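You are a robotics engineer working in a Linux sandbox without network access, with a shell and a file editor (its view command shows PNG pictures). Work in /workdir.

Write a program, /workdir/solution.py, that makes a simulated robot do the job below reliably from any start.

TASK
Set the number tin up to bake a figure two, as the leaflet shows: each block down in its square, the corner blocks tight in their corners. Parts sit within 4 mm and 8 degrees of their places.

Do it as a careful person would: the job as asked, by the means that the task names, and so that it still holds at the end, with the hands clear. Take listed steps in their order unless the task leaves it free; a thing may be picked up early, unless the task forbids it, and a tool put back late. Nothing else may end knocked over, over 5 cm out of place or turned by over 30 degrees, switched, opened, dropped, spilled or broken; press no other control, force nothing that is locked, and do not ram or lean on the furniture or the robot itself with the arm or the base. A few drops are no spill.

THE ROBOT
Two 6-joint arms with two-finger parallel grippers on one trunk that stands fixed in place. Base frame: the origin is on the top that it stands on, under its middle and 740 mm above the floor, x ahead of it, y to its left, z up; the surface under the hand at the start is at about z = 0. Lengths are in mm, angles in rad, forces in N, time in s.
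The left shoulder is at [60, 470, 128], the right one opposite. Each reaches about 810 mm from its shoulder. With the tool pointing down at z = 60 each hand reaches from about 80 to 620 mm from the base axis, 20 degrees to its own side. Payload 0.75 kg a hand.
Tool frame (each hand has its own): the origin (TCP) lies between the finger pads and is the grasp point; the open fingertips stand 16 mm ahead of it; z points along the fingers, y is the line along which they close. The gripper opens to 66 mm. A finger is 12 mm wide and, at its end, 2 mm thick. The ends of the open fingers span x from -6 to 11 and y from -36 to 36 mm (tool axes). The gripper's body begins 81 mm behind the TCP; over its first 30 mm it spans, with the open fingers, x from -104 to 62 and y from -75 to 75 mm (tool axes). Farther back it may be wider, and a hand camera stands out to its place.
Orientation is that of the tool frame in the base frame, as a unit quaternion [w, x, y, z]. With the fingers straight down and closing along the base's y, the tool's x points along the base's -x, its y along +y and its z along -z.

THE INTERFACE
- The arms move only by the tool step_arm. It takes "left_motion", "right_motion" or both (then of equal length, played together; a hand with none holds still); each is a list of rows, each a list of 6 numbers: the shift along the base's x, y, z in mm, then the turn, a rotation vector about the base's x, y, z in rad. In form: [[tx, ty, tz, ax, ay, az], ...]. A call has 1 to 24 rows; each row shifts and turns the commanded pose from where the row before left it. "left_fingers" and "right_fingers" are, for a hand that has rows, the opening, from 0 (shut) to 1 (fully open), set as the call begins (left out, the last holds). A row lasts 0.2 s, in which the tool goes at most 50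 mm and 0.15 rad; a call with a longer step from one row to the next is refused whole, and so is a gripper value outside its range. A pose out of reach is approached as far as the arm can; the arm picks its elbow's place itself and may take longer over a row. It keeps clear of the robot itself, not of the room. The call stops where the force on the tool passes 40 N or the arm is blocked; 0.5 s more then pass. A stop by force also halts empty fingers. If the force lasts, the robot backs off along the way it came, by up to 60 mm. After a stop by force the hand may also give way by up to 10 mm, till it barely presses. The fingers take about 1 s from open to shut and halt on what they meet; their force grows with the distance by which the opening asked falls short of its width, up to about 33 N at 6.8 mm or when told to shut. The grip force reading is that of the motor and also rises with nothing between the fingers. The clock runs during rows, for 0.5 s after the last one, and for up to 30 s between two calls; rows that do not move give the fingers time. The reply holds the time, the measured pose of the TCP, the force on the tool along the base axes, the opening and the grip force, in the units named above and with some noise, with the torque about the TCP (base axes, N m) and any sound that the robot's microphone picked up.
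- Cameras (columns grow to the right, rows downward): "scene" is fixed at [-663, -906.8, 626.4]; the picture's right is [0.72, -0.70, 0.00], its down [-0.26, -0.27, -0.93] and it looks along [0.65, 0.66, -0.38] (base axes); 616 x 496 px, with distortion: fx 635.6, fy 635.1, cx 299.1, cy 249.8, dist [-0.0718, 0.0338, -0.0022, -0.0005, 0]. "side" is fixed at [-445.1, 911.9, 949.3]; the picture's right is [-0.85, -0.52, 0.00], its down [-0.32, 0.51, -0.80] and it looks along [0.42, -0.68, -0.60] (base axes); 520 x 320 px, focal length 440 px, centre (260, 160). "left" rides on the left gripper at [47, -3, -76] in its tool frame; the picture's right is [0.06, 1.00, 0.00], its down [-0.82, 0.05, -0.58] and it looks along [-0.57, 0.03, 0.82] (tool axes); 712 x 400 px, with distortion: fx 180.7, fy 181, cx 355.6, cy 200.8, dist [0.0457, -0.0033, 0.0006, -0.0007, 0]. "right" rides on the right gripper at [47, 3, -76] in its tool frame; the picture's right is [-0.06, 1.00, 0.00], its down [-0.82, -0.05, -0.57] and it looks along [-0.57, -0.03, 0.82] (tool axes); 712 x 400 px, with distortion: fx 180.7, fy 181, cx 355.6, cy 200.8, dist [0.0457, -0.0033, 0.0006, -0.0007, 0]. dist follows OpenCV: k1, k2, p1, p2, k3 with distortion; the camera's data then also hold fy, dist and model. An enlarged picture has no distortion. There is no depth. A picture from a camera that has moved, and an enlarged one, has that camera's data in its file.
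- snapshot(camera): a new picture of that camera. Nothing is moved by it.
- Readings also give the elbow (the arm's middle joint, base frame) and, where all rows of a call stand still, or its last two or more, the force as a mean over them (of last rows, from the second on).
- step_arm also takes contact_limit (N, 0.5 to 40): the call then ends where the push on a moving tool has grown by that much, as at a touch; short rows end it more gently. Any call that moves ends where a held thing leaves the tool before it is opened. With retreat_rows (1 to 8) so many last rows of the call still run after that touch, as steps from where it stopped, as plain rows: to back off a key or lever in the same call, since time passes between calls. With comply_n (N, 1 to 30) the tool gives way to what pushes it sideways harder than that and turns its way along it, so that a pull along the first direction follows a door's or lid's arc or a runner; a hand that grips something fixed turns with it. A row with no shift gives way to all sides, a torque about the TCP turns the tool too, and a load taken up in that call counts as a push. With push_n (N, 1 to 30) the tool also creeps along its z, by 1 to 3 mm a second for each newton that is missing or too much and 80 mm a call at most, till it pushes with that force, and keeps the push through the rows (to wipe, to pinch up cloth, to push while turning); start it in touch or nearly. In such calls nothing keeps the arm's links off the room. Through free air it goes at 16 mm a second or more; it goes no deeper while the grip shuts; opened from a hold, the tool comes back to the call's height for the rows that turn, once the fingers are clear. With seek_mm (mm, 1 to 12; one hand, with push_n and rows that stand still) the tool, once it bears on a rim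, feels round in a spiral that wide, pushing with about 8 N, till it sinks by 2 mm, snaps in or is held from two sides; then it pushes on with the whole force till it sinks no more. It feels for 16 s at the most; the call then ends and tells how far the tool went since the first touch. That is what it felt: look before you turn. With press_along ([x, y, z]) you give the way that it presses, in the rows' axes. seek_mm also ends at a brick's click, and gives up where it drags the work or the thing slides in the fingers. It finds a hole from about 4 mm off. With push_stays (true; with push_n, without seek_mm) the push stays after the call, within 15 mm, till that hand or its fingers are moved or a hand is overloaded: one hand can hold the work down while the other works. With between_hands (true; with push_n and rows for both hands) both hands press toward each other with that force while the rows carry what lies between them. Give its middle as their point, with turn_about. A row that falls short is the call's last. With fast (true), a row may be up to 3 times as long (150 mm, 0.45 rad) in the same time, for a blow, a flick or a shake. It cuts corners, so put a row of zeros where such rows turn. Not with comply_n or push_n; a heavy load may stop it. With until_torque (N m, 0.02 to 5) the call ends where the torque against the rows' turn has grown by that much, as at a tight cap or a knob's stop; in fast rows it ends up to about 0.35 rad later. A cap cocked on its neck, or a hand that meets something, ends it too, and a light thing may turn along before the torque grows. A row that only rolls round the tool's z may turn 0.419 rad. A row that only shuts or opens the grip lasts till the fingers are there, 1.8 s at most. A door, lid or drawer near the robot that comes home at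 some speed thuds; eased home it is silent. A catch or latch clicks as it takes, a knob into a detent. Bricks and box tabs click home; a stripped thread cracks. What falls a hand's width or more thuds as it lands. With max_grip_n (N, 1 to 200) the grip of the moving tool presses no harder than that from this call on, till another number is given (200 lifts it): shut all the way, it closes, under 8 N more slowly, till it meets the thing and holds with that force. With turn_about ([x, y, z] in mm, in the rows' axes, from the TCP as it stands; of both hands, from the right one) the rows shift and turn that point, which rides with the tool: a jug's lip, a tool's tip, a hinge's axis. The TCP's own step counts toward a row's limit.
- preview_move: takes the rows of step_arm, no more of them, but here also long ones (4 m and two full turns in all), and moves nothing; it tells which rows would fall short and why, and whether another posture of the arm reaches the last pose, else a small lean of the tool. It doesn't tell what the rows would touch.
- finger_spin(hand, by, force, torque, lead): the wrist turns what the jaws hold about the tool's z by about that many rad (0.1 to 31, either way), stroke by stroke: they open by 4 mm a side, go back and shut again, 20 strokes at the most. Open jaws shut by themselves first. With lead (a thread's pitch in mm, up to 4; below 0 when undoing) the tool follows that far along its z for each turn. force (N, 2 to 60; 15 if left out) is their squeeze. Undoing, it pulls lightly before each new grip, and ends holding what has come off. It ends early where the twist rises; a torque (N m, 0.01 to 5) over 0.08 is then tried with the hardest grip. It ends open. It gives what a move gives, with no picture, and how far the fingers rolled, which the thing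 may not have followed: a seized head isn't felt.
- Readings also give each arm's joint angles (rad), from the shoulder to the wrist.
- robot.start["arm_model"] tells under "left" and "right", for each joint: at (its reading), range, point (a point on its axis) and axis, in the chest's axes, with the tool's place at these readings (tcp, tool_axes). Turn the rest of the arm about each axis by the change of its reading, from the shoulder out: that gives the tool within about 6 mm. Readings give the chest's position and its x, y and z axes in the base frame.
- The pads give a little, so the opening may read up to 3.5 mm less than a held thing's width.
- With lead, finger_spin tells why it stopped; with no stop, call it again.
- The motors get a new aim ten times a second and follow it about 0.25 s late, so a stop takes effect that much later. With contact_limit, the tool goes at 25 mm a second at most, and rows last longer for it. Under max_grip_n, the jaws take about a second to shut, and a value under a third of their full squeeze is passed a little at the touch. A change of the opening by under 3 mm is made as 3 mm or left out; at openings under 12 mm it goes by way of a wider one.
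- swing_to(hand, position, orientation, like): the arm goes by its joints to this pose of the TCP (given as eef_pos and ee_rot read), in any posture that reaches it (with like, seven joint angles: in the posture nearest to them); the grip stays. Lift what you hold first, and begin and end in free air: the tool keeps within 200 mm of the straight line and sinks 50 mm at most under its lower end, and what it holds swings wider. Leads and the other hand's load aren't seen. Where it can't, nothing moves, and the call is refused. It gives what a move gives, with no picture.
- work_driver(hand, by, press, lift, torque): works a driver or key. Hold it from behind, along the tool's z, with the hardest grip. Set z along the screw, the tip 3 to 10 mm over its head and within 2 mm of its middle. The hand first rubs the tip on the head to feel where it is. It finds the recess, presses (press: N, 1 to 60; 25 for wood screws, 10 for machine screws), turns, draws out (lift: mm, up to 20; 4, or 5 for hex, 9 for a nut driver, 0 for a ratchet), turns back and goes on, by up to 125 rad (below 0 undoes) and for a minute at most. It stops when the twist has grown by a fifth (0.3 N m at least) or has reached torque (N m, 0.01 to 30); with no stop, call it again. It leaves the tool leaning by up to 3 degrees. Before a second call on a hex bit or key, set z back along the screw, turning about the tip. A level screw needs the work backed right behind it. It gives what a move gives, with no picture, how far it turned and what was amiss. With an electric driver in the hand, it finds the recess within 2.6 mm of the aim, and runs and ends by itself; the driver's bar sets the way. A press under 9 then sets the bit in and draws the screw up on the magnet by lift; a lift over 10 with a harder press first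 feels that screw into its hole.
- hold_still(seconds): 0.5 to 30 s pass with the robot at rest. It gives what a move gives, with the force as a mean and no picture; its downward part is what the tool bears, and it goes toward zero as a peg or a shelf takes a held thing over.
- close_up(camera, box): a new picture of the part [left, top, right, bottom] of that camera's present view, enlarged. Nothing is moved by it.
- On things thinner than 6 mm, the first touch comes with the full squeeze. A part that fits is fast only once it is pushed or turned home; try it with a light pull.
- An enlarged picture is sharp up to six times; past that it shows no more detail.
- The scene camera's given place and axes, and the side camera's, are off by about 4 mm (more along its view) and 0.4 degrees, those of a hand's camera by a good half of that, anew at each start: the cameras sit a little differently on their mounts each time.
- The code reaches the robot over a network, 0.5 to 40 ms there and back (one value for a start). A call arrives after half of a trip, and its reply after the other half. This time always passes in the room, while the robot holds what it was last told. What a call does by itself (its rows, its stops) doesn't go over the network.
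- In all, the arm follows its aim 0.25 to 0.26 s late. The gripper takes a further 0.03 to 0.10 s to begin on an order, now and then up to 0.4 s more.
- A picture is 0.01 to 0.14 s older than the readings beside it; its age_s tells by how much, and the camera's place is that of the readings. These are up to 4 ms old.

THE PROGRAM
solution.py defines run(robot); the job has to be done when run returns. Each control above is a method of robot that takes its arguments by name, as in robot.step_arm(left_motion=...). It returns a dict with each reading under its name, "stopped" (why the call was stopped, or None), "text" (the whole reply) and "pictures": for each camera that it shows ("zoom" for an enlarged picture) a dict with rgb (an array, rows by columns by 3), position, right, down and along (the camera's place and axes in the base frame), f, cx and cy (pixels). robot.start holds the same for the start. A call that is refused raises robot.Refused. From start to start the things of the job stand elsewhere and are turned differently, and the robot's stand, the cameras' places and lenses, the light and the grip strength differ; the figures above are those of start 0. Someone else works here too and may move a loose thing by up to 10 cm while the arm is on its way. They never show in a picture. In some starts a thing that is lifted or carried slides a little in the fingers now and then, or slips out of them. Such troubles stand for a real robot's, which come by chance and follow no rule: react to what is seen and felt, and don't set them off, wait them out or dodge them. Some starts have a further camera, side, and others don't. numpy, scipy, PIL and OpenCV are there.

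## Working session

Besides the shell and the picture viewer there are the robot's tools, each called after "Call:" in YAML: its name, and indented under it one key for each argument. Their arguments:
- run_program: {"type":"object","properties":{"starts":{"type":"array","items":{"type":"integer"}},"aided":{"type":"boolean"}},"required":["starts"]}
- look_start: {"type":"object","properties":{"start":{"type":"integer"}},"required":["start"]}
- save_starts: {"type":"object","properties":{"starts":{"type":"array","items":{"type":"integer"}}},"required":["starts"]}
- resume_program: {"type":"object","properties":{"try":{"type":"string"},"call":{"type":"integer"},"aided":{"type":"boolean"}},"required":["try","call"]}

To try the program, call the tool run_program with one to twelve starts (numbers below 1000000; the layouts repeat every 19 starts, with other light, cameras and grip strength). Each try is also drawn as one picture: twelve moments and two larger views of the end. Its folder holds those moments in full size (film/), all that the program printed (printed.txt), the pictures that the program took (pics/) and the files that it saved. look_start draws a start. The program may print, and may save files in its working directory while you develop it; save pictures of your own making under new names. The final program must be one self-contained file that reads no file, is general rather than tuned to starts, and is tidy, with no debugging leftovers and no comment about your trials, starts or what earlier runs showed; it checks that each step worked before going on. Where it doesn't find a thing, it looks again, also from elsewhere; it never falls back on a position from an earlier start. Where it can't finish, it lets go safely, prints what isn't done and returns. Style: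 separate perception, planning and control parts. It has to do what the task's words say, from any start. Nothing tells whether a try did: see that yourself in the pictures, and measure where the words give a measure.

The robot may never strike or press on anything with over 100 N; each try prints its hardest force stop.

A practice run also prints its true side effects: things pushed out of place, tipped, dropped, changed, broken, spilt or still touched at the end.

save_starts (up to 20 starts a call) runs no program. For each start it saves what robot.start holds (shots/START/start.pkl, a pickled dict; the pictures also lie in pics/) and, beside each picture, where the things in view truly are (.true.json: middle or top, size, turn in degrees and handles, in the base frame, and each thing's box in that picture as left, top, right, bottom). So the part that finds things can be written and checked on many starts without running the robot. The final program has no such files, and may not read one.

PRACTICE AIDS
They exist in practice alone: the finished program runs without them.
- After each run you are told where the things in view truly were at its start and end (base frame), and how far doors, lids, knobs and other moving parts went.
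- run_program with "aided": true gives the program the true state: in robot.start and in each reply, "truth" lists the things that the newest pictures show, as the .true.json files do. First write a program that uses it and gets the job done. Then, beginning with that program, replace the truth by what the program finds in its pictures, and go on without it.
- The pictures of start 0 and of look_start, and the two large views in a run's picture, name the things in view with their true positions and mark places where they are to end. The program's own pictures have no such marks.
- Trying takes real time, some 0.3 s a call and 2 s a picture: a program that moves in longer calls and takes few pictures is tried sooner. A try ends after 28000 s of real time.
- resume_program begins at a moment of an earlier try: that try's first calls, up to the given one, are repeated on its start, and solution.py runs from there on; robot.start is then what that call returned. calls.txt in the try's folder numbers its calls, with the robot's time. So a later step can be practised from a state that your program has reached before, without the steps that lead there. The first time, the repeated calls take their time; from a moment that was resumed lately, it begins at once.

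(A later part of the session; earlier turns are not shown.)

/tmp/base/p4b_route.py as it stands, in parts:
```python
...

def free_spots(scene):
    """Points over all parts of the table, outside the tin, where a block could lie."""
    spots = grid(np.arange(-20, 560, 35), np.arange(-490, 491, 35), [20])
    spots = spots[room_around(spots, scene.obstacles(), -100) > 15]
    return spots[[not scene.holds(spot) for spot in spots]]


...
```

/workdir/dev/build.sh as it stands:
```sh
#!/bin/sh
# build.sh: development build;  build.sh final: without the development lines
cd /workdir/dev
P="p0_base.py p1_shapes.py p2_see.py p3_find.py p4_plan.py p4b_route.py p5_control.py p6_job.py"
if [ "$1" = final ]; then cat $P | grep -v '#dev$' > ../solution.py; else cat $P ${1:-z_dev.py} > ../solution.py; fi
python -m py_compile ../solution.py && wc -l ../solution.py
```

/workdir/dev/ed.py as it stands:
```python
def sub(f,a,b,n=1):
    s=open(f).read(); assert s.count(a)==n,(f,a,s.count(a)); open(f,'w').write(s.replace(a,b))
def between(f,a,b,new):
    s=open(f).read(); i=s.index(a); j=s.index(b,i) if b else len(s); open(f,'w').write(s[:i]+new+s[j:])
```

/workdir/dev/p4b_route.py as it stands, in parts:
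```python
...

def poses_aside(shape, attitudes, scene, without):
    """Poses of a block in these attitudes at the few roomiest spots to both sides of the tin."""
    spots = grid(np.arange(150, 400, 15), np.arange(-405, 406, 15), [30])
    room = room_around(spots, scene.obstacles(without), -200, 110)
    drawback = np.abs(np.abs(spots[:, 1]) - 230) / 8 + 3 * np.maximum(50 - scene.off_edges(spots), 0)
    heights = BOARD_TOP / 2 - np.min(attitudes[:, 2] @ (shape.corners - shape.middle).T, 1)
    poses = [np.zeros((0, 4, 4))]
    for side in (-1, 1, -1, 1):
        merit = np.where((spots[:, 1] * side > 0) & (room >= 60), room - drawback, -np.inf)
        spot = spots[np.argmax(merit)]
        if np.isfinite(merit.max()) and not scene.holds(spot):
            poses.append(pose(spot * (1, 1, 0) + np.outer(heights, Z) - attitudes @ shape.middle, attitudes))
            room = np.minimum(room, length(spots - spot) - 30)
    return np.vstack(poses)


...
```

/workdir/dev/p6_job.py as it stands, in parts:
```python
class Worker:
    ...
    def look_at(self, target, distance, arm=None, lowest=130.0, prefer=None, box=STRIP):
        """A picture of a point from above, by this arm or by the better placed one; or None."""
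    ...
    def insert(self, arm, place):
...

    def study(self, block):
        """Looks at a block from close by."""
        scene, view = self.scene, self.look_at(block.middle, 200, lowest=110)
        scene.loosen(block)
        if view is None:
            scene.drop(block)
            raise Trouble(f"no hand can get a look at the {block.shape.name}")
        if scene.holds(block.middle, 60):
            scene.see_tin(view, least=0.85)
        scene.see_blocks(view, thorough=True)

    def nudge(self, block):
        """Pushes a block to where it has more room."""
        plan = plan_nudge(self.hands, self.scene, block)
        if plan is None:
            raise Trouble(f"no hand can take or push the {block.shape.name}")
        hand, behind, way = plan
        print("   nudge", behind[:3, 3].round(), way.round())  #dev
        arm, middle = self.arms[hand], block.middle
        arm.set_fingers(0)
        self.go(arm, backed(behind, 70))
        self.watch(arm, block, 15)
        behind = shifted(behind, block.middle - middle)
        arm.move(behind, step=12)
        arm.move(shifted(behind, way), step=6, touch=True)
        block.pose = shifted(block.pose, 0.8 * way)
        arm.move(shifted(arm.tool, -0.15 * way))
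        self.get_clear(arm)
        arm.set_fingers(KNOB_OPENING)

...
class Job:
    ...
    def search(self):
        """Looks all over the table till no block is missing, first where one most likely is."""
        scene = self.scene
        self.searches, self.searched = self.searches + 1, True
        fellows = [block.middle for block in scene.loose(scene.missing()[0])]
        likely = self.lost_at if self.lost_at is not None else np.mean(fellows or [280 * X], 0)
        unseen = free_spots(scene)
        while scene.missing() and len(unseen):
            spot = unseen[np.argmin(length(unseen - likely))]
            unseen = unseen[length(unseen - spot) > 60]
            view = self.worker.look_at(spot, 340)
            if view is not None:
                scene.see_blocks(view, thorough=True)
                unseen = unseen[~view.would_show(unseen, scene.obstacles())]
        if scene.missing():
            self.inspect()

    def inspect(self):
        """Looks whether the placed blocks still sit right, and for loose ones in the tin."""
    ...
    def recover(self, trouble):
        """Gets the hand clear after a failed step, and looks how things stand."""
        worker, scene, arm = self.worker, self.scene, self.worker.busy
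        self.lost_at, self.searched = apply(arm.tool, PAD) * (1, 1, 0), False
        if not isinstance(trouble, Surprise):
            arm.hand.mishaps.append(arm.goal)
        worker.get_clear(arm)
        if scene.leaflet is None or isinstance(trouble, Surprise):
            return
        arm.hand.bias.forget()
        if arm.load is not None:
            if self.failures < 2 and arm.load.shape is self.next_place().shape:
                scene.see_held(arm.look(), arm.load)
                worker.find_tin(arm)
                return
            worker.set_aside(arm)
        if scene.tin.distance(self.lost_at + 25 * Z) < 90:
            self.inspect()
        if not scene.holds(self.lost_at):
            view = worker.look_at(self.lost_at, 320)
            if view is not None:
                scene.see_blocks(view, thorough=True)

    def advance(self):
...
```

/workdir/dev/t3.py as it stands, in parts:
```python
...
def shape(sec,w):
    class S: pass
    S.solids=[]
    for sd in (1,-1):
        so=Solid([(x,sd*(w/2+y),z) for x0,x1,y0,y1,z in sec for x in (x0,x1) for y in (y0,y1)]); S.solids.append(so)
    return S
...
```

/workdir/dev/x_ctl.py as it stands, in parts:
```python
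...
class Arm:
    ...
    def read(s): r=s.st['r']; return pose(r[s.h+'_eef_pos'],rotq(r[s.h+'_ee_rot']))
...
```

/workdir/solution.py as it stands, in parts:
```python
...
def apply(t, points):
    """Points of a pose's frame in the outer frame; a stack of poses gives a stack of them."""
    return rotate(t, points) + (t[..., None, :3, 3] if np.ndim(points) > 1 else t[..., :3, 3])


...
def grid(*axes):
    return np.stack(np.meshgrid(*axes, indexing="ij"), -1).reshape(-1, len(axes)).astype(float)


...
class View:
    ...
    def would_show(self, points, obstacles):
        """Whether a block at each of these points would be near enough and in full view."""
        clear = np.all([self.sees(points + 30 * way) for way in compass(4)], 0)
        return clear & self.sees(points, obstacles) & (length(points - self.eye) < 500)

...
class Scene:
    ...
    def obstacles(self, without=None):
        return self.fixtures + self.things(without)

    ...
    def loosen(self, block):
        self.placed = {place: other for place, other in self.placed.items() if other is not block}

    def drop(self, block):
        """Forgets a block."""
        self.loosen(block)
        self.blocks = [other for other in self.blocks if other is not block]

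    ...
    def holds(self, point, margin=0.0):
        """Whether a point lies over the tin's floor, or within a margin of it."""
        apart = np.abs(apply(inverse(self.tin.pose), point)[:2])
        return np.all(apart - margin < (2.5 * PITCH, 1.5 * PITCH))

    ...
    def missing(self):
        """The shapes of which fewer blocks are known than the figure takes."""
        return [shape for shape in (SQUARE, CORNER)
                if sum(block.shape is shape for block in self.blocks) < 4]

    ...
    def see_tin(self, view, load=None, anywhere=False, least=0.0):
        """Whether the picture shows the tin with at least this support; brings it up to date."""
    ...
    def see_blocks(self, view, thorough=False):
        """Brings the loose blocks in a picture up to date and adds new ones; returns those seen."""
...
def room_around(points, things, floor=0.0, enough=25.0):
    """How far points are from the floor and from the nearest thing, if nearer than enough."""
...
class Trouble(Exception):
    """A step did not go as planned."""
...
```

```bash
cd /workdir/dev; cat > /tmp/e7.py <<'EOF'
import sys; sys.path.insert(0,'/workdir/dev')
from ed import *
f='p6_job.py'
between(f,'''    def study(self, block):''','''    def nudge(''','''    def scan(self, point, distance):
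        """Looks for blocks round a point, however they lie; returns the picture, or None."""
        view = self.look_at(point, distance, lowest=110)
        if view is not None:
            if self.scene.holds(point, 60):
                self.scene.see_tin(view, least=0.85)
            self.scene.see_blocks(view, thorough=True)
        return view

    def study(self, block):
        """Looks at a block from close by."""
        self.scene.loosen(block)
        if self.scan(block.middle, 200) is None:
            self.scene.drop(block)
            raise Trouble(f"no hand can get a look at the {block.shape.name}")

''')
sub(f,'''            view = self.worker.look_at(spot, 340)
            if view is not None:
                scene.see_blocks(view, thorough=True)
                unseen = unseen[~view.would_show(unseen, scene.obstacles())]
        if scene.missing():
            self.inspect()
''','''            view = self.worker.scan(spot, 220 if scene.holds(spot) else 340)
            if view is not None:
                unseen = unseen[~view.would_show(unseen, scene.obstacles())]
        self.inspect()
''')
sub(f,'''            view = worker.look_at(self.lost_at, 320)
            if view is not None:
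                scene.see_blocks(view, thorough=True)
''','''            worker.scan(self.lost_at, 320)
''')
sub(f,'free_spots(scene)','search_spots(scene)')
f='p4b_route.py'
between(f,'def free_spots(','def poses_aside(','''def search_spots(scene):
    """Points over all parts of the table where a block could lie, and a few along the tin."""
    spots = grid(np.arange(-20, 560, 35), np.arange(-490, 491, 35), [20])
    spots = spots[room_around(spots, scene.obstacles(), -100) > 15]
    spots = spots[[not scene.holds(spot) for spot in spots]]
    return np.vstack([spots, apply(scene.tin.pose, grid((-85, 0, 85), [0], [0]))])


''')
EOF
python /tmp/e7.py; ./build.sh final; awk 'length>110{print FILENAME": "FNR": "length}' ../solution.py; python -m pyflakes ../solution.py 2>&1 | head; grep -n "print(" ../solution.py; python - <<'EOF'
import re,ast
s=open('/workdir/solution.py').read(); t=ast.parse(s)
names=set()
for n in ast.walk(t):
    if isinstance(n,(ast.FunctionDef,ast.ClassDef)): names.add(n.name)
    if isinstance(n,ast.Assign):
        for x in ast.walk(n.targets[0]):
            if isinstance(x,ast.Name): names.add(x.id)
            if isinstance(x,ast.Attribute): names.add(x.attr)
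    if isinstance(n,ast.ImportFrom): names|={a.name for a in n.names}
print([n for n in names if len(re.findall(r'\b'+n+r'\b',s))<2])
EOF
```

```text
2355 ../solution.py
../solution.py: 255: 112
../solution.py: 847: 111
../solution.py: 881: 111
../solution.py: 1015: 111
../solution.py: 1147: 113
../solution.py: 1378: 111
../solution.py: 1482: 112
../solution.py: 2219: 111
../solution.py: 2245: 112
python3.13: No module named pyflakes
2333:                    print(f"While clearing away: {trouble}.")
2345:                print(f"Trying again: {trouble}.")
2351:            print("Not done:", ", ".join(empty) or "the last look at the tin")
['__getitem__']
```

```bash
cd /workdir; ls; ls dev; wc -l solution.py; cat dev/build.sh; awk 'length>110 {print FILENAME": "FNR": "length}' solution.py
```

```text
__pycache__
dev
mont.py
pics
runs
shots
solution.py
start0
tr.py
bench.py
build.sh
cal.py
cal1.py
cal2.py
devlib.py
e60.py
e61.py
e62.py
e63.py
e64.py
e65.py
e66.py
ed.py
final_check.py
fit0.py
fit1.py
fit2.py
kin.py
old_p0_base.py
p0_base.py
p1_shapes.py
p2_see.py
p3_find.py
p4_plan.py
p4b_route.py
p5_control.py
p6_job.py
sumry.py
t1.py
t10.py
t10b.py
t11.py
t12.py
t13.py
t14.py
t15.py
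t16.py
t17.py
t18.py
t19.py
t2.py
t20.py
t21.py
t22.py
t23.py
t24.py
t25.py
t26.py
t27.py
t28.py
t29.py
t3.py
t30.py
t31.py
t32.py
t33.py
t34.py
t35.py
t36.py
t37.py
t38.py
t39.py
t4.py
t40.py
t41.py
t42.py
t43.py
t44.py
t45.py
t46.py
t47.py
t48.py
t49.py
t5.py
t50.py
t51.py
t52.py
t53.py
t54.py
t55.py
t56.py
t57.py
t58.py
t59.py
t6.py
t60.py
t61.py
t62.py
t63.py
t64.py
t65.py
t66.py
t67.py
t68.py
t69.py
t7.py
t70.py
t71.py
t72.py
t73.py
t74.py
t75.py
t76.py
t8.py
t9.py
x1.py
x2.py
x3.py
x4.py
x_ctl.py
z_dev.py
z_dev2.py
z_drop.py
z_esc.py
z_leaf.py
z_prev.py
2355 solution.py
#!/bin/sh
# build.sh: development build;  build.sh final: without the development lines
cd /workdir/dev
P="p0_base.py p1_shapes.py p2_see.py p3_find.py p4_plan.py p4b_route.py p5_control.py p6_job.py"
if [ "$1" = final ]; then cat $P | grep -v '#dev$' > ../solution.py; else cat $P ${1:-z_dev.py} > ../solution.py; fi
python -m py_compile ../solution.py && wc -l ../solution.py
solution.py: 255: 112
solution.py: 847: 111
solution.py: 881: 111
solution.py: 1015: 111
solution.py: 1147: 113
solution.py: 1378: 111
solution.py: 1482: 112
solution.py: 2219: 111
solution.py: 2245: 112
```

```bash
cd /workdir; sed -n 1,620p solution.py
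```

```text
"""Sets the number tin up for a figure two with two arms and their hand cameras.

Lengths are in mm and angles in rad. A pose is a 4 x 4 matrix. The parts of this file:
geometry, the things' shapes, perception, planning, control, and the job itself.
"""
from copy import copy
from dataclasses import astuple, dataclass
from functools import cached_property, lru_cache
from itertools import chain, combinations, product

import cv2
import numpy as np
from scipy.ndimage import gaussian_filter1d, grey_opening
from scipy.spatial import ConvexHull
from scipy.spatial.transform import Rotation

# ======================================================================================
# Geometry
# ======================================================================================

X, Y, Z = np.eye(3)
DEG = np.pi / 180


def length(v):
    return np.linalg.norm(v, axis=-1)


def dot(a, b):
    return np.sum(a * b, -1)


def unit(v):
    return np.asarray(v, float) / np.maximum(length(v), 1e-12)[..., None]


def turn(vector):
    """The rotation matrix of a rotation vector."""
    return Rotation.from_rotvec(vector).as_matrix()


def about(axis, angles):
    """The rotation about an axis by an angle, or a stack of them."""
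    return turn(np.multiply.outer(angles, axis))


def turn_vector(matrix):
    return Rotation.from_matrix(matrix).as_rotvec()


def angle_between(a, b):
    return np.arccos(np.clip(dot(unit(a), unit(b)), -1, 1))


def turn_between(a, b):
    """The smallest rotation that takes direction a to direction b."""
    return turn(unit(np.cross(a, b) + 1e-9 * X) * angle_between(a, b))


def wrap(angle, period=2 * np.pi):
    return (angle + period / 2) % period - period / 2


def pose(position=(0, 0, 0), rotation=np.eye(3)):
    """One pose, or a stack of them if positions or rotations are stacked."""
    stack = np.broadcast_shapes(np.shape(position)[:-1], np.shape(rotation)[:-2])
    result = np.zeros(stack + (4, 4))
    result[..., :3, :3], result[..., :3, 3], result[..., 3, 3] = rotation, position, 1
    return result


def flat_pose(x, y, z, yaw):
    return pose((x, y, z), turn(Z * yaw))


def inverse(t):
    return np.linalg.inv(t)


def rotate(t, vectors):
    return np.asarray(vectors, float) @ np.swapaxes(t[..., :3, :3], -1, -2)


def apply(t, points):
    """Points of a pose's frame in the outer frame; a stack of poses gives a stack of them."""
    return rotate(t, points) + (t[..., None, :3, 3] if np.ndim(points) > 1 else t[..., :3, 3])


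def shifted(t, shift):
    return pose(t[..., :3, 3] + shift, t[..., :3, :3])


def turned(t, spin, pivot):
    """Pose t turned by a rotation vector about a point."""
    return pose(pivot - turn(spin) @ pivot, turn(spin)) @ t


def yaw_of(t):
    return float(np.arctan2(t[1, 0] - t[0, 1], t[0, 0] + t[1, 1]))


def tilt_of(t):
    return angle_between(t[..., :3, 2], Z)


def difference(a, b):
    """The shift and the turn (a rotation vector) that take pose a to pose b."""
    return b[:3, 3] - a[:3, 3], turn_vector(b[:3, :3] @ a[:3, :3].T)


def blend(a, b, share):
    shift, spin = difference(a, b)
    return pose(a[:3, 3] + share * shift, turn(share * spin) @ a[:3, :3])


def grid(*axes):
    return np.stack(np.meshgrid(*axes, indexing="ij"), -1).reshape(-1, len(axes)).astype(float)


def spaced(a, b, step, margin=0.0):
    """Points along the segment from a to b that keep a margin from its ends."""
    a, b = np.asarray(a, float), np.asarray(b, float)
    count = max(2, round((length(b - a) - 2 * margin) / step) + 1)
    return a + np.linspace(margin, length(b - a) - margin, count)[:, None] * unit(b - a)


def compass(count):
    """Level unit vectors, evenly spread."""
    angles = np.arange(count) * 2 * np.pi / count
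    return np.c_[np.cos(angles), np.sin(angles), np.zeros(count)]


class Solid:
    """The convex hull of some corners."""

    def __init__(self, corners):
        self.corners = np.asarray(corners, float)
        planes = np.unique(np.round(ConvexHull(self.corners).equations, 4) + 0.0, axis=0)
        self.normals, self.offsets = planes[:, :3], -planes[:, 3]

    @classmethod
    def prism(cls, outline, low, high):
        return cls([(p[0], p[1], z) for z in (low, high) for p in outline])

    @classmethod
    def box(cls, xs, ys, zs):
        return cls(grid(xs, ys, zs))

    def distance(self, points):
        """A lower bound of the points' distance from the solid, below 0 inside it."""
        return np.max(points @ self.normals.T - self.offsets, -1)

    def hides(self, eye, points, grow):
        """Whether the solid, grown on all sides, lies between the eye and each point."""
        rate = (points - eye) @ self.normals.T
        rate[np.abs(rate) < 1e-9] = 1e-9
        crossing = (self.offsets + grow - eye @ self.normals.T) / rate
        enter = np.max(np.where(rate < 0, crossing, 0.0), -1)
        leave = np.min(np.where(rate > 0, crossing, 1.0), -1)
        return enter < leave

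    def edges(self):
        """Each edge as its two ends and the normals of the two faces that meet in it."""
        on_face = np.abs(self.corners @ self.normals.T - self.offsets) < 0.1
        for i, j in zip(*np.triu_indices(len(self.corners), 1)):
            faces = self.normals[on_face[i] & on_face[j]]
            if len(faces) == 2:
                yield self.corners[i], self.corners[j], faces[0], faces[1]

    @cached_property
    def wire(self):
        """Points along all edges."""
        return np.unique(np.vstack([spaced(a, b, 12) for a, b, _, _ in self.edges()]), axis=0)


# ======================================================================================
# Shapes
# ======================================================================================

PITCH = 52.0            # of the tin's squares
TIN_FLOOR = 4.0         # heights above the table
TIN_RIB = 5.5
TIN_RIM = 50.0
BOARD_TOP = 8.0         # of the boards that the blocks come on
BOARD_HALF = 100.0
BLOCK_HALF = 25.5
BLOCK_FOOT = 6.4        # heights above a block's underside
BLOCK_TOP = 45.4
KNOB_TOP = 65.3
KNOB_RADIUS = 7.5
FINGER_TIP = 16.0       # ahead of the TCP
FULL_OPENING = 66.0
PAD = np.array([3.0, 0.0, 8.0])     # where the fingers hold a knob's middle, in the tool's frame

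# How a line of a shape shows in a picture.
EDGE = 0                # any change of colour
CURVE = 1               # the same, but only where it is the shape's outline
SHADE = 2               # dark inside and light outside
RIM = 3                 # the same, but only where it is the shape's outline
RIDGE = 4               # a thin light line


class Shape:
    """Solids that fill a thing, and points along the lines that it shows in a picture.

    Each line is (points, tangents, one face's normal, the other's, rounding radius, kind).
    """

    def __init__(self, solids, lines):
        self.solids = solids
        self.corners = np.vstack([solid.corners for solid in solids])
        self.middle = solids[0].corners.mean(0)
        self.points, self.tangents, self.first, self.second = (
            np.vstack([np.broadcast_to(line[i], line[0].shape) for line in lines])
            for i in range(4))
        self.radii, self.kinds = (
            np.concatenate([np.full(len(line[0]), line[i]) for line in lines]) for i in (4, 5))

    def facing(self, eyes):
        """Which line points show from each eye, and which of them are on the outline."""
        first, second = (eyes @ normals.T > dot(normals, self.points)
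                         for normals in (self.first, self.second))
        outline = first != second
        shows = first | second | (self.kinds == SHADE)
        return np.where(np.isin(self.kinds, (CURVE, RIM)), outline, shows), outline

    def lines_from(self, eye):
        """Points, tangents, outward directions, kinds and outline flags of what the eye sees."""
        shows, outline = self.facing(eye)
        middle = self.first + self.second
        axis = self.points - (self.radii / (1 + dot(self.first, self.second)))[:, None] * middle
        grazing = unit(np.cross(axis - eye, self.tangents))
        grazing *= np.sign(dot(grazing, middle))[:, None]
        outward = np.where(outline[:, None], grazing, unit(middle))
        points = axis + self.radii[:, None] * outward
        for solid in self.solids:
            shows &= (self.kinds == RIM) | ~solid.hides(eye, points, -0.4)
        return tuple(a[shows] for a in (points, self.tangents, outward, self.kinds, outline))


def lines_of(solid, step, margin, radius=0.0, wanted=lambda a, b: True):
    return [(spaced(a, b, step, min(margin, length(b - a) / 3)), unit(b - a), n, m, radius, EDGE)
            for a, b, n, m in solid.edges() if wanted(a, b)]


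class BlockShape(Shape):
    """A block on an inset foot with a knob on top. Its origin is its square's middle, below."""

    def __init__(self, name, tint, outline, foot, knob, turns, across):
        self.name, self.tint = name, tint
        self.across = across        # the level directions along which two fingers can hold it
        self.knob = np.array([*knob, 0.0])
        self.symmetries = pose(rotation=about(Z, np.arange(turns) * 2 * np.pi / turns))
        self.body = Solid.prism(outline, BLOCK_FOOT, BLOCK_TOP)
        self.downs = np.array([-Z, *(n for n in self.body.normals if abs(n[2]) < 0.5)])    # of faces to rest on
        foot, ring = Solid.prism(foot, 0, BLOCK_FOOT), compass(16)
        head = Solid.prism(self.knob + KNOB_RADIUS * ring, 51.5, 64)
        neck = Solid.prism(self.knob + 5.75 * ring, BLOCK_TOP, KNOB_TOP)
        lines = lines_of(self.body, 3.3, 4, 0.5)
        lines += lines_of(foot, 5, 5, 0.5, lambda a, b: a[2] == b[2] == 0)
        around = np.cross(Z, ring)
        lines += [(self.knob + 6 * ring + KNOB_TOP * Z, around, Z, unit(ring + Z), 0, EDGE),
                  (self.knob + KNOB_RADIUS * ring + 64 * Z, around, unit(ring + Z), ring, 0, EDGE),
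                  (self.knob + KNOB_RADIUS * ring + 51.5 * Z, around, -Z, ring, 0, CURVE),
                  (self.knob + 5.75 * ring + BLOCK_TOP * Z, around, ring, ring, 0, EDGE)]
        lines += [(spaced(a, b, 3, 1.5), Z, n, m, KNOB_RADIUS, CURVE)
                  for a, b, n, m in head.edges() if a[2] != b[2]]
        super().__init__([self.body, foot, head, neck], lines)
        self.wire = np.vstack([self.body.wire, foot.wire, head.corners[::4]])
        self.inside = np.vstack([self.middle + 0.75 * (self.body.corners - self.middle),
                                 self.knob + 57 * Z])

    def nearest_twin(self, at, other):
        """Of the poses that look the same as this one, the nearest to another, and its angle to it."""
        twins = at @ self.symmetries
        angles = length(turn_vector(twins[:, :3, :3] @ other[:3, :3].T))
        return twins[np.argmin(angles)], angles.min()

    def resting_attitudes(self, count):
        """The rotations that set it on its foot and on each side, turned all round the upright."""
        spins = about(Z, np.arange(count) * 2 * np.pi / count)
        return [spins @ turn_between(down, -Z) for down in self.downs]


def square_shape():
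    corners = grid((-1, 1), (-1, 1))
    return BlockShape("square", 1, BLOCK_HALF * corners, 24.0 * corners, (0, 0), 4, (X, Y))


def corner_shape():
    """Half a square, with its right angle at (-x, -y)."""
    outline = [(-25.4, -25.4), (24.8, -25.4), (-25.4, 24.8)]
    foot = [(-24, -24), (21.4, -24), (-24, 21.4)]
    return BlockShape("corner", -1, outline, foot, (-10.4, -10.4), 1, (unit(X + Y),))


def tin_shape():
    """The tin's x runs from the figure's foot to its head; its origin is on the table."""
    half = np.array([2.5, 1.5, 0]) * PITCH
    solids, lines = [], []
    for out in compass(4).round():
        along = np.cross(Z, out)
        middle, side = out * half, along * half
        solids.append(Solid([middle + a * out + b * (side + 4 * along) + c * Z
                             for a, b, c in grid((0, 4), (-1, 1), (0, TIN_RIM))]))
        wall = spaced(middle - side, middle + side, 4, 5)
        lines += [(wall - 0.8 * out + (TIN_FLOOR + 0.6) * Z, along, -out, -out, 0, SHADE),
                  (wall + 4.9 * out + TIN_RIM * Z, along, out, Z, 2, RIM)]
    for across, along, count in ((X, Y, 5), (Y, X, 3)):
        for i in range(1, count):
            middle = (i - count / 2) * PITCH * across + TIN_RIB * Z
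            rib = spaced(middle - along * half, middle + along * half, 4, 4)
            lines.append((rib, along, Z, Z, 0, RIDGE))
    return Shape(solids, lines)


def leaflet_shape():
    """A sheet that leans back, toward +x, on a prop; its origin is the middle of its foot."""
    stand = Solid([(x, y, z) for y in (-210, 210) for x, z in ((0, 0), (134, 265), (193, 0))])
    return Shape([stand], lines_of(stand, 10, 10, 0, lambda a, b: max(a[0], b[0]) < 150))


def board_shape():
    """A square board; its origin is its middle, on the table."""
    slab = Solid.box((-BOARD_HALF, BOARD_HALF), (-BOARD_HALF, BOARD_HALF), (0, BOARD_TOP))
    return Shape([slab], lines_of(slab, 6, 6, 0, lambda a, b: a[2] == b[2] > 0))


@lru_cache
def fingers_shape(opening):
    """Both fingers in the tool's frame. Sections are x from, x to, y from, y to and z."""
    taper = ((-2, 8.5, 0, 1.5, FINGER_TIP), (-22, 20, 5, 23, -37))
    belly = ((-22, 21, 5, 23, -37), (-25, 26, 5, 24, -43), (-25, 26, 5, 24, -50),
             (-20, 20, 5, 28, -76))
    outline = (((8.4, 1.1, FINGER_TIP), (11.9, 11.9, -4), X),
               ((8.4, 0.1, FINGER_TIP), (-1.6, 0.1, FINGER_TIP), -Y),
               ((-1.6, 0.1, FINGER_TIP), (-8.8, 2.1, -4), -Y))
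    solids, lines, out = [], [], Y * opening / 2
    for side in ((1, 1, 1), (1, -1, 1)):
        solids += [Solid([(out + (x, y, s[4])) * side for s in part for x in s[:2] for y in s[2:4]])
                   for part in (taper, belly)]
        for a, b, normal in outline:
            a, b, normal = (out + a) * side, (out + b) * side, normal * side
            lines.append((spaced(a, b, 1.5, 2), unit(b - a), normal, normal, 0, SHADE))
    return Shape(solids, lines)


SQUARE, CORNER = square_shape(), corner_shape()
TIN, LEAFLET, BOARD = tin_shape(), leaflet_shape(), board_shape()


@dataclass(eq=False)
class Thing:
    shape: Shape
    pose: np.ndarray

    @property
    def middle(self):
        return apply(self.pose, self.shape.middle)

    @property
    def lowest(self):
        return apply(self.pose, self.shape.corners)[:, 2].min()

    def distance(self, points):
        local = apply(inverse(self.pose), points)
        return np.min([solid.distance(local) for solid in self.shape.solids], 0)

    def hides(self, eye, points, grow):
        back = inverse(self.pose)
        eye, points = apply(back, eye), apply(back, points)
        return np.any([solid.hides(eye, points, grow) for solid in self.shape.solids], 0)


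# ======================================================================================
# Perception
# ======================================================================================

TINT_LIMIT = 0.06       # a block's colour begins here
DARK = 22               # below this brightness a picture tells neither colours nor edges for sure
SOFT_EDGE = 1.7         # by how many mm the shading may shift a rounded edge within the outline
DIRECTIONS = 8          # of the edges that a search tells apart


def sample(image, pixels):
    """The image's values at fractional pixels, which come in an array of rows."""
    pixels = pixels.astype(np.float32)
    return cv2.remap(image, pixels[..., 0], pixels[..., 1], cv2.INTER_LINEAR,
                     borderMode=cv2.BORDER_REPLICATE)


class Bias:
    """By how much a hand is really off what its motors tell.

    sag turns it and rise lifts it in the base frame; offset shifts its fingers before its camera.
    """

    def __init__(self):
        self.sag, self.rise, self.offset = np.eye(3), 0.0, np.zeros(3)
        self.levelled_at = None     # the reading at which sag and rise were last found
        self.first = None           # what they were found to be the first time

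    def true(self, reading):
        """Where the fingers are at a reading of the tool's pose."""
        return pose(reading[..., :3, 3] + self.rise * Z,
                    self.sag @ reading[..., :3, :3]) @ pose(self.offset)

    def as_read(self, tool):
        tool = tool @ pose(-self.offset)
        return pose(tool[..., :3, 3] - self.rise * Z, self.sag.T @ tool[..., :3, :3])

    def doubt(self, reading):
        """0 where the hand was last levelled, and up to 1 far from there."""
        if self.levelled_at is None:
            return 1.0
        shift, spin = difference(self.levelled_at, reading)
        return min(length(shift) / 250 + length(spin) / 1.5, 1.0)

    def level(self, reading, seen):
        """Takes up that a thing seen at this pose stands level on the table; returns its pose."""
        before_hand = inverse(self.true(reading)) @ seen
        self.sag = turn_between(seen[:3, 2], Z) @ self.sag
        self.rise -= (self.true(reading) @ before_hand)[2, 3]
        self.levelled_at, self.first = reading, self.first or (self.sag, self.rise)
        return self.true(reading) @ before_hand

    def forget(self):
        """Goes back to what was found the first time."""
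        if self.first:
            (self.sag, self.rise), self.levelled_at = self.first, None


class View:
    """A picture of a hand's camera, with where the hand and its fingers were."""

    def __init__(self, picture, reading, opening, bias, white=None):
        axes = np.c_[picture["right"], picture["down"], picture["along"]]
        camera = pose(picture["position"], Rotation.from_matrix(axes).as_matrix())
        self.mount = inverse(reading) @ camera
        self.reading, self.opening, self.bias = reading, opening, bias
        self.focal = np.array([picture["f"], picture.get("fy", picture["f"])])
        self.centre = np.array([picture["cx"], picture["cy"]])
        self.distortion = picture.get("dist")
        self.rgb = np.asarray(picture["rgb"], np.float32)
        self.size = np.array(self.rgb.shape[1::-1])
        self.white = self.find_white() if white is None else white
        self.locate()

    def locate(self):
        """Places tool and camera by what is now known of the hand's bias."""
        self.tool = self.bias.true(self.reading)
        self.camera = self.tool @ pose(-self.bias.offset) @ self.mount
        self.eye = self.camera[:3, 3]
        self.fingers = Thing(fingers_shape(round(self.opening)), self.tool)
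        self.free = ~self.cover([self.fingers], round(self.focal[0] / 60))

    def find_white(self):
        """The colour that grey things have in this picture."""
        colours = self.rgb[::3, ::3].reshape(-1, 3) + 1
        light = colours.mean(1)
        plain = (np.ptp(colours, axis=1) < 0.25 * light) & (light > 60) & (light < 240)
        return np.median(colours[plain] / light[plain, None], 0) if plain.any() else np.ones(3)

    @cached_property
    def tint(self):
        """Above 0 where the picture is pink, below 0 where it is teal. Bright colours come out pale."""
        red, green, _ = cv2.split(cv2.GaussianBlur(self.rgb / self.white, (0, 0), 0.8))
        return ((red - green) / (np.minimum(red + green, 280) + 30)).astype(np.float32)

    @cached_property
    def vivid(self):
        """The pixels that can show nothing grey."""
        return np.abs(self.tint) > 2.5 * TINT_LIMIT

    @cached_property
    def brightness(self):
        return cv2.GaussianBlur(self.rgb, (0, 0), 1.0).max(2)

    @cached_property
    def edge_distances(self):
        """For each direction, how many pixels away the nearest edge of that direction is."""
        smooth = cv2.GaussianBlur(self.rgb, (0, 0), 1.0)
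        across, down = cv2.Sobel(smooth, -1, 1, 0), cv2.Sobel(smooth, -1, 0, 1)
        edges = cv2.Canny(across.astype(np.int16), down.astype(np.int16), 10, 22, L2gradient=True)
        slope = np.arctan2(2 * dot(across, down), dot(across, across) - dot(down, down)) / 2
        step = np.pi / DIRECTIONS
        return np.array([cv2.distanceTransform(
            np.uint8((edges == 0) | (np.abs(wrap(slope + np.pi / 2 - i * step, np.pi)) > step)),
            cv2.DIST_L2, 3) for i in range(DIRECTIONS)])

    def project(self, points):
        local = (points - self.eye) @ self.camera[:3, :3]
        flat = local[..., :2] / np.maximum(local[..., 2:], 1e-3)
        if self.distortion is not None:
            k1, k2, p1, p2, _ = self.distortion
            x, y = flat[..., 0], flat[..., 1]
            r = np.minimum(x * x + y * y, 6.5)
            gain = 1 + k1 * r + k2 * r * r
            flat = np.stack([x * gain + 2 * p1 * x * y + p2 * (r + 2 * x * x),
                             y * gain + 2 * p2 * x * y + p1 * (r + 2 * y * y)], -1)
        return flat * self.focal + self.centre

    def scale(self, point):
        """Pixels to the mm at a point."""
        return self.focal[0] / max((point - self.eye) @ self.camera[:3, 2], 30.0)

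    def frames(self, pixels, margin=3):
        return np.all((pixels >= margin) & (pixels < self.size - 1 - margin), -1)

    def cells(self, pixels):
        """The rows and columns to look pixels up with."""
        whole = np.clip(pixels + 0.5, 0, self.size - 1).astype(int)
        return whole[..., 1], whole[..., 0]

    def sees(self, points, obstacles=()):
        seen = self.frames(self.project(points))
        for thing in (self.fingers, *obstacles):
            if seen.any():
                seen[seen] = ~thing.hides(self.eye, points[seen], 1.0 if thing is self.fingers else 0.3)
        return seen

    def would_show(self, points, obstacles):
        """Whether a block at each of these points would be near enough and in full view."""
        clear = np.all([self.sees(points + 30 * way) for way in compass(4)], 0)
        return clear & self.sees(points, obstacles) & (length(points - self.eye) < 500)

    def cover(self, things, grow=0):
        """The pixels that these things take up, with a margin of so many more."""
        mask = np.zeros(self.size[::-1], np.uint8)
        for thing in things:
            for solid in thing.shape.solids:
                points = apply(thing.pose, solid.wire)
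                points = points[(points - self.eye) @ self.camera[:3, 2] > 5]
                if len(points) > 2:
                    pixels = np.clip(self.project(points), -20000, 20000).round().astype(np.int32)
                    cv2.fillConvexPoly(mask, cv2.convexHull(pixels), 1)
        return cv2.dilate(mask, np.ones((2 * grow + 1,) * 2, np.uint8)) > 0


@dataclass
class Fit:
    """A thing's pose as a picture shows it."""
    pose: np.ndarray
    hits: int           # line points that lie on a line of the picture
    support: float      # their share of those that should show

    @property
    def merit(self):
        return self.hits * self.support


@dataclass
class Matches:
    """Points on a shape's lines, and where across those lines a picture has them."""
    points: np.ndarray
    across: np.ndarray      # directions in the picture
    gaps: np.ndarray        # pixels along those
    found: np.ndarray
    weights: np.ndarray     # less on lines that are seen end on or lie in the dark
    reach: np.ndarray       # pixels that were searched

    def __add__(self, other):
        return Matches(*map(np.concatenate, zip(astuple(self), astuple(other)))) if other else self


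def match_lines(view, shape, at, obstacles, reach):
    """Looks across each line of a shape at this pose, reach mm far, for its picture."""
    lines = shape.lines_from(apply(inverse(at), view.eye))
    points = apply(at, lines[0])
    seen = view.frames(view.project(points)) if obstacles is None else view.sees(points, obstacles)
    if shape is TIN:
        seen &= ~view.vivid[view.cells(view.project(points))] & ((lines[3] != RIM) | (reach < 2.3))
    if not seen.any():
        return None
    points, (_, tangents, outward, kinds, outline) = points[seen], (a[seen] for a in lines)
    pixels, scale = view.project(points), view.scale(points.mean(0))
    run = (view.project(points + 0.3 * rotate(at, tangents)) - pixels) / 0.3
    along = unit(run)
    across = along[:, ::-1] * (-1, 1)
    inward = dot(view.project(points + 0.3 * rotate(at, outward)) - pixels, across) < 0
    across[inward] *= -1

    soft = (kinds == EDGE) & ~outline
    reach = np.maximum(2.0, scale * np.where(soft, max(reach, SOFT_EDGE), reach))
    step = 0.5 if reach.max() < 7 else 1.0
    rims = kinds == RIM         # the light streaks on them are wiped out, gleam pixels to each side
    gleam = 1.3 * view.scale(points[rims].mean(0)) if rims.any() else 0
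    span = np.ceil(reach.max() + 4 + gleam)
    offsets = np.arange(-span, span + 0.1, step)
    track = pixels[:, None] + across[:, None] * offsets[:, None]
    colours = np.mean([sample(view.rgb, track + side * along[:, None]) for side in (-1, 0, 1)], 0)
    colours[rims] = grey_opening(colours[rims], (1, 2 * round(gleam / step) + 1, 1))
    slopes = gaussian_filter1d(colours, 0.9 / step, 1, order=1) / step
    response = np.where(np.isin(kinds, (SHADE, RIM))[:, None], slopes.mean(2), length(slopes) / 1.5)
    ridges, width = kinds == RIDGE, max(1.1, 0.6 * scale) / step
    response[ridges] = -gaussian_filter1d(colours[ridges].mean(2), width, 1, order=2) * width ** 2
    found, favour = response > 1.5, 1
    if isinstance(shape, BlockShape):
        response = np.sqrt(response)
        tints = shape.tint * sample(view.tint, track)
        fading = -gaussian_filter1d(np.clip(tints, 0, 2.5 * TINT_LIMIT), 1.2 / step, 1, order=1) / step
        favour = 1 + 100 * (outline & (reach > 3))[:, None] * np.maximum(fading, 0) / np.maximum(response, 1)
        # An outline lies where the block's colour ends, not beyond a dark gap.
        colour = gaussian_filter1d(shape.tint * (colours / view.white) @ (1, -1, 0), 0.7 / step, 1)
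        kept = np.roll(colour / np.maximum(np.maximum.accumulate(colour, 1), 4), round(2 / step), 1)
        kept = np.where(outline[:, None], np.clip(kept / 0.6, 0, 1), 1)
        favour = favour * kept
        found &= np.roll(tints > TINT_LIMIT / 2, round(2 / step), 1) & (kept > 0.2)
    found &= (response >= np.roll(response, 1, 1)) & (response >= np.roll(response, -1, 1))
    distance = offsets / reach[:, None]
    worth = np.where(found & (np.abs(distance) <= 1), response * favour, 0)
    rows, best = np.arange(len(points)), np.argmax(worth * np.exp(-0.5 * distance ** 2), 1)
    before, peak, after = (response[rows, best + i] for i in (-1, 0, 1))
    between = np.clip(0.5 * (before - after) / np.minimum(before - 2 * peak + after, -1e-6), -1, 1)
    found = worth[rows, best] > 0
    lit = found | (sample(view.brightness, track[:, np.abs(offsets) <= 4]).max(1) > DARK)
    weights = np.clip(length(run) / scale, 0.2, 1) * np.where(lit, 1, 0.2)
    return Matches(points, across, offsets[best] + step * between, found, weights, reach)
```

```bash
cd /workdir; for n in 255 847 881 1015 1147 1378 1482 2219 2245; do sed -n "$((n-1)),$((n+1))p" solution.py; echo ---; done; cat dev/ed.py
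```

```text
        self.body = Solid.prism(outline, BLOCK_FOOT, BLOCK_TOP)
        self.downs = np.array([-Z, *(n for n in self.body.normals if abs(n[2]) < 0.5)])    # of faces to rest on
        foot, ring = Solid.prism(foot, 0, BLOCK_FOOT), compass(16)
---
        block = [Thing(self.shape, fit.pose)]
        inner, outer = (self.view.cover(block, round(mm * self.view.scale(block[0].middle))) for mm in (4, 12))
        around = outer & ~inner & self.view.free & ~self.cover(self.shape, grow=2)
---
        for size in (1.0, 0.6, 0.35) if rough else ():
            seeds = np.array(best_apart(poses, scores, shape.inside, round(60 * size), 9)).reshape(-1, 1, 4, 4)
            shakes = size * np.random.default_rng(0).normal(size=(150, 7)) * (np.arange(150) > 0)[:, None]
---
                   key=search.worth)
        guesses = (seat @ pose(3 * side + 1.4 * Z, turn(np.cross(side, Z) * 3.4 * DEG)) for side in compass(4))
        tipped = [search.refit(guess, 2.5, (2, 2, 0.5, 0.03, 0.03, 0.03)) for guess in guesses]
---
        base = length(apply(tool, GRIPPER_ENDS)[..., :2] - foot).min(-1)
        cost = (np.sum(np.maximum(1 - margins / 0.3, 0) ** 2, -1) + 3 * np.maximum(1 - margins.min(-1) / 0.12, 0)
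                + 0.5 * joints[..., 3] ** 2 + 0.2 * np.maximum(BASE_ROOM - base, 0))
---
    """The fingers close along an axis at one of these points, with their pads so far short of it."""
    attitudes = np.vstack([turn_between(Y, way) @ about(Y, np.arange(24) * 15 * DEG) for way in (axis, -axis)])
    tools = pose(np.reshape(points, (-1, 1, 3)), attitudes) @ pose(-PAD - short * Z)
---
def plan_overview(hand, tool, load, scene):
    """The nearest pose, from this one toward the tin's middle, where a hand sees the tin well past its load."""
    def lines(tool):
---
        scene.placed = {place: block for place, block in scene.placed.items()
                        if scene.see_seated(view, block, place) and place.seats(scene.in_tin(block.pose), 1.5)}
        scene.see_blocks(view, thorough=True)
---
                return
        later = [scene.placed[other] for other in FIGURE_TWO[FIGURE_TWO.index(place):] if other in scene.placed]
        in_the_way = [block for block in strays + later if block not in blocks and (
---
def sub(f,a,b,n=1):
    s=open(f).read(); assert s.count(a)==n,(f,a,s.count(a)); open(f,'w').write(s.replace(a,b))
def between(f,a,b,new):
    s=open(f).read(); i=s.index(a); j=s.index(b,i) if b else len(s); open(f,'w').write(s[:i]+new+s[j:])
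```

```bash
cd /workdir; sed -n '/^# The job/,$p' solution.py | head -700
```

```text
# The job
# ======================================================================================

ROUNDS = 70             # steps, failed ones included, before the job is given up
SEARCHES = 6
FAILURES = (Trouble, ValueError)    # the second is for a picture or plan that leaves nothing to go by


class Job:
    """Fills the places in the leaflet's order, and finds its way back after a failed step."""

    def __init__(self, robot):
        self.worker = Worker(robot)
        self.scene, self.hands = self.worker.scene, self.worker.hands
        self.failures = 0       # in a row
        self.searches = 0
        self.searched = False   # since anything last went wrong
        self.lost_at = None     # where that was
        self.studied = []       # blocks that lay askew, or that no hand could take at first sight

    def survey(self):
        """Looks over the table with each hand, and finds where its fingers really are."""
        worker, scene, pictures = self.worker, self.scene, []
        for arm in worker.arms.values():
            out = arm.hand.outward
            views = [worker.look_at(280 * X + y * out, 370, arm, 270, out) for y in (370, 200, 40)]
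            views = [view for view in views if view is not None]
            arm.white = np.median([view.white for view in views], 0)
            arm.hand.bias.offset += find_fingers(views)
            worker.find_tin(arm, views[-1])
            pictures += views[::-1]
        scene.leaflet = self.find_leaflet()
        for view in pictures:
            view.locate()
            scene.see_blocks(view)
        boards = (find_board(pictures, scene.loose(shape), scene.things()) for shape in (SQUARE, CORNER))
        scene.boards = list(filter(None, boards))

    def find_leaflet(self):
        """The leaflet; if it cannot be made out, the hands keep off all the room behind the tin."""
        tin = self.scene.tin
        for offset in ((230, 50, 0), (230, -50, 0), (190, 130, 0), (190, -130, 0)):
            view = self.worker.look_at(tin.pose[:3, 3] + offset, 400, None, 285, -X, None)
            fit = view and find_leaflet(view, tin)
            if fit:
                return Thing(LEAFLET, fit.pose)
        return Thing(LEAFLET, tin.pose @ pose((2.5 * PITCH + 20) * X))

    def search(self):
        """Looks all over the table till no block is missing, first where one most likely is."""
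        scene = self.scene
        self.searches, self.searched = self.searches + 1, True
        fellows = [block.middle for block in scene.loose(scene.missing()[0])]
        likely = self.lost_at if self.lost_at is not None else np.mean(fellows or [280 * X], 0)
        unseen = search_spots(scene)
        while scene.missing() and len(unseen):
            spot = unseen[np.argmin(length(unseen - likely))]
            unseen = unseen[length(unseen - spot) > 60]
            view = self.worker.scan(spot, 220 if scene.holds(spot) else 340)
            if view is not None:
                unseen = unseen[~view.would_show(unseen, scene.obstacles())]
        self.inspect()

    def inspect(self):
        """Looks whether the placed blocks still sit right, and for loose ones in the tin."""
        worker, scene = self.worker, self.scene
        view = worker.look_at(scene.tin.pose[:3, 3], 300, prefer=worker.busy.hand.outward)
        if view is None or not scene.see_tin(view, least=0.78):
            view = worker.find_tin(worker.busy, view)
        scene.placed = {place: block for place, block in scene.placed.items()
                        if scene.see_seated(view, block, place) and place.seats(scene.in_tin(block.pose), 1.5)}
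        scene.see_blocks(view, thorough=True)
        for place in FIGURE_TWO:
            for block in scene.loose(place.shape):
                if place not in scene.placed and place.is_near(scene.in_tin(block.pose)):
                    view = worker.look_at(block.middle, 190, lowest=110)
                    if view is not None and worker.sits(view, place, block, 1.25):
                        scene.placed[place] = block

    def next_place(self):
        return next((place for place in FIGURE_TWO if place not in self.scene.placed), None)

    def fetch(self, place):
        """Takes up a block for a place or, if one is in that place's way, sets it aside."""
        worker, scene = self.worker, self.scene
        home = apply(scene.tin.pose, place.pose[:3, 3])
        strays = sorted((block for block in scene.loose() if scene.holds(block.middle)),
                        key=lambda block: length(block.middle - home))
        blocks = [block for block in strays if block.shape is place.shape][:1] or scene.loose(place.shape)
        if not blocks:
            raise Trouble(f"no {place.shape.name} block is to be found")
        if place.is_near(scene.in_tin(blocks[0].pose)):
            start = plan_reseat(self.hands, scene, blocks[0], place)
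            if np.isfinite(start.cost):
                worker.reseat(start, place)
                return
        later = [scene.placed[other] for other in FIGURE_TWO[FIGURE_TWO.index(place):] if other in scene.placed]
        in_the_way = [block for block in strays + later if block not in blocks and (
            block in self.studied or place.is_blocked_by(block.shape, scene.in_tin(block.pose)))]
        start = (cheapest_start(self.hands, scene, in_the_way) if in_the_way
                 else plan_start(self.hands, scene, blocks, place))
        if start.block not in self.studied and (np.isinf(start.cost) or tilt_of(start.block.pose) > 25 * DEG):
            self.studied.append(start.block)
            worker.study(start.block)
        elif np.isinf(start.cost):
            self.make_room(start.block)
        else:
            worker.pick(start)
            if in_the_way:
                worker.set_aside(worker.busy)

    def make_room(self, block):
        """Sets a block aside that is hemmed in, or one of those round it; failing that, pushes it."""
        worker, start = self.worker, plan_clearing(self.hands, self.scene, block)
        if start is None:
            self.studied.remove(block)
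            worker.nudge(block)
        else:
            worker.pick(start)
            worker.set_aside(worker.busy)

    def deliver(self, arm, place):
        plan = plan_delivery(self.hands, self.scene, arm.hand, arm.load, arm.opening, place)
        if plan is None:
            self.worker.set_aside(arm)
            return
        arm.load.pose, stop = plan
        if stop is None:
            self.worker.insert(arm, place)
        else:
            arm.hand.mishaps.append(self.worker.holding_at(arm, place.pose))
            self.worker.park(arm, stop)

    def recover(self, trouble):
        """Gets the hand clear after a failed step, and looks how things stand."""
        worker, scene, arm = self.worker, self.scene, self.worker.busy
        self.lost_at, self.searched = apply(arm.tool, PAD) * (1, 1, 0), False
        if not isinstance(trouble, Surprise):
            arm.hand.mishaps.append(arm.goal)
        worker.get_clear(arm)
        if scene.leaflet is None or isinstance(trouble, Surprise):
            return
        arm.hand.bias.forget()
        if arm.load is not None:
            if self.failures < 2 and arm.load.shape is self.next_place().shape:
                scene.see_held(arm.look(), arm.load)
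                worker.find_tin(arm)
                return
            worker.set_aside(arm)
        if scene.tin.distance(self.lost_at + 25 * Z) < 90:
            self.inspect()
        if not scene.holds(self.lost_at):
            worker.scan(self.lost_at, 320)

    def advance(self):
        """Takes the next step; returns whether the job is done."""
        worker, scene, place = self.worker, self.scene, self.next_place()
        if scene.leaflet is None:
            self.survey()
        if place is None:
            self.inspect()
            return self.next_place() is None
        if worker.busy.load is None:
            if scene.missing() and not self.searched and self.searches < SEARCHES:
                self.search()
                return False
            self.fetch(place)
        if worker.busy.load is not None:
            self.deliver(worker.busy, place)
        return False

    def finish(self):
        """Leaves both hands empty and clear of everything, as far as that can be done."""
        worker = self.worker
        for arm in sorted(worker.arms.values(), key=lambda arm: arm is not worker.busy):
            for unload in (worker.set_aside, worker.set_aside, worker.put_down):
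                try:
                    worker.get_clear(arm)
                    if arm.load is not None:
                        unload(arm)
                        worker.get_clear(arm)
                    worker.rest(arm)
                    break
                except FAILURES as trouble:
                    print(f"While clearing away: {trouble}.")

    def run(self):
        done, last = False, None
        for _ in range(ROUNDS):
            try:
                if self.failures:
                    self.recover(last)
                done = self.advance()
                self.failures = 0
            except FAILURES as trouble:
                self.failures, last = self.failures + 1, trouble
                print(f"Trying again: {trouble}.")
            if done or self.failures > 7:
                break
        self.finish()
        if not done:
            empty = [place.name for place in FIGURE_TWO if place not in self.scene.placed]
            print("Not done:", ", ".join(empty) or "the last look at the tin")


def run(robot):
    Job(robot).run()
```

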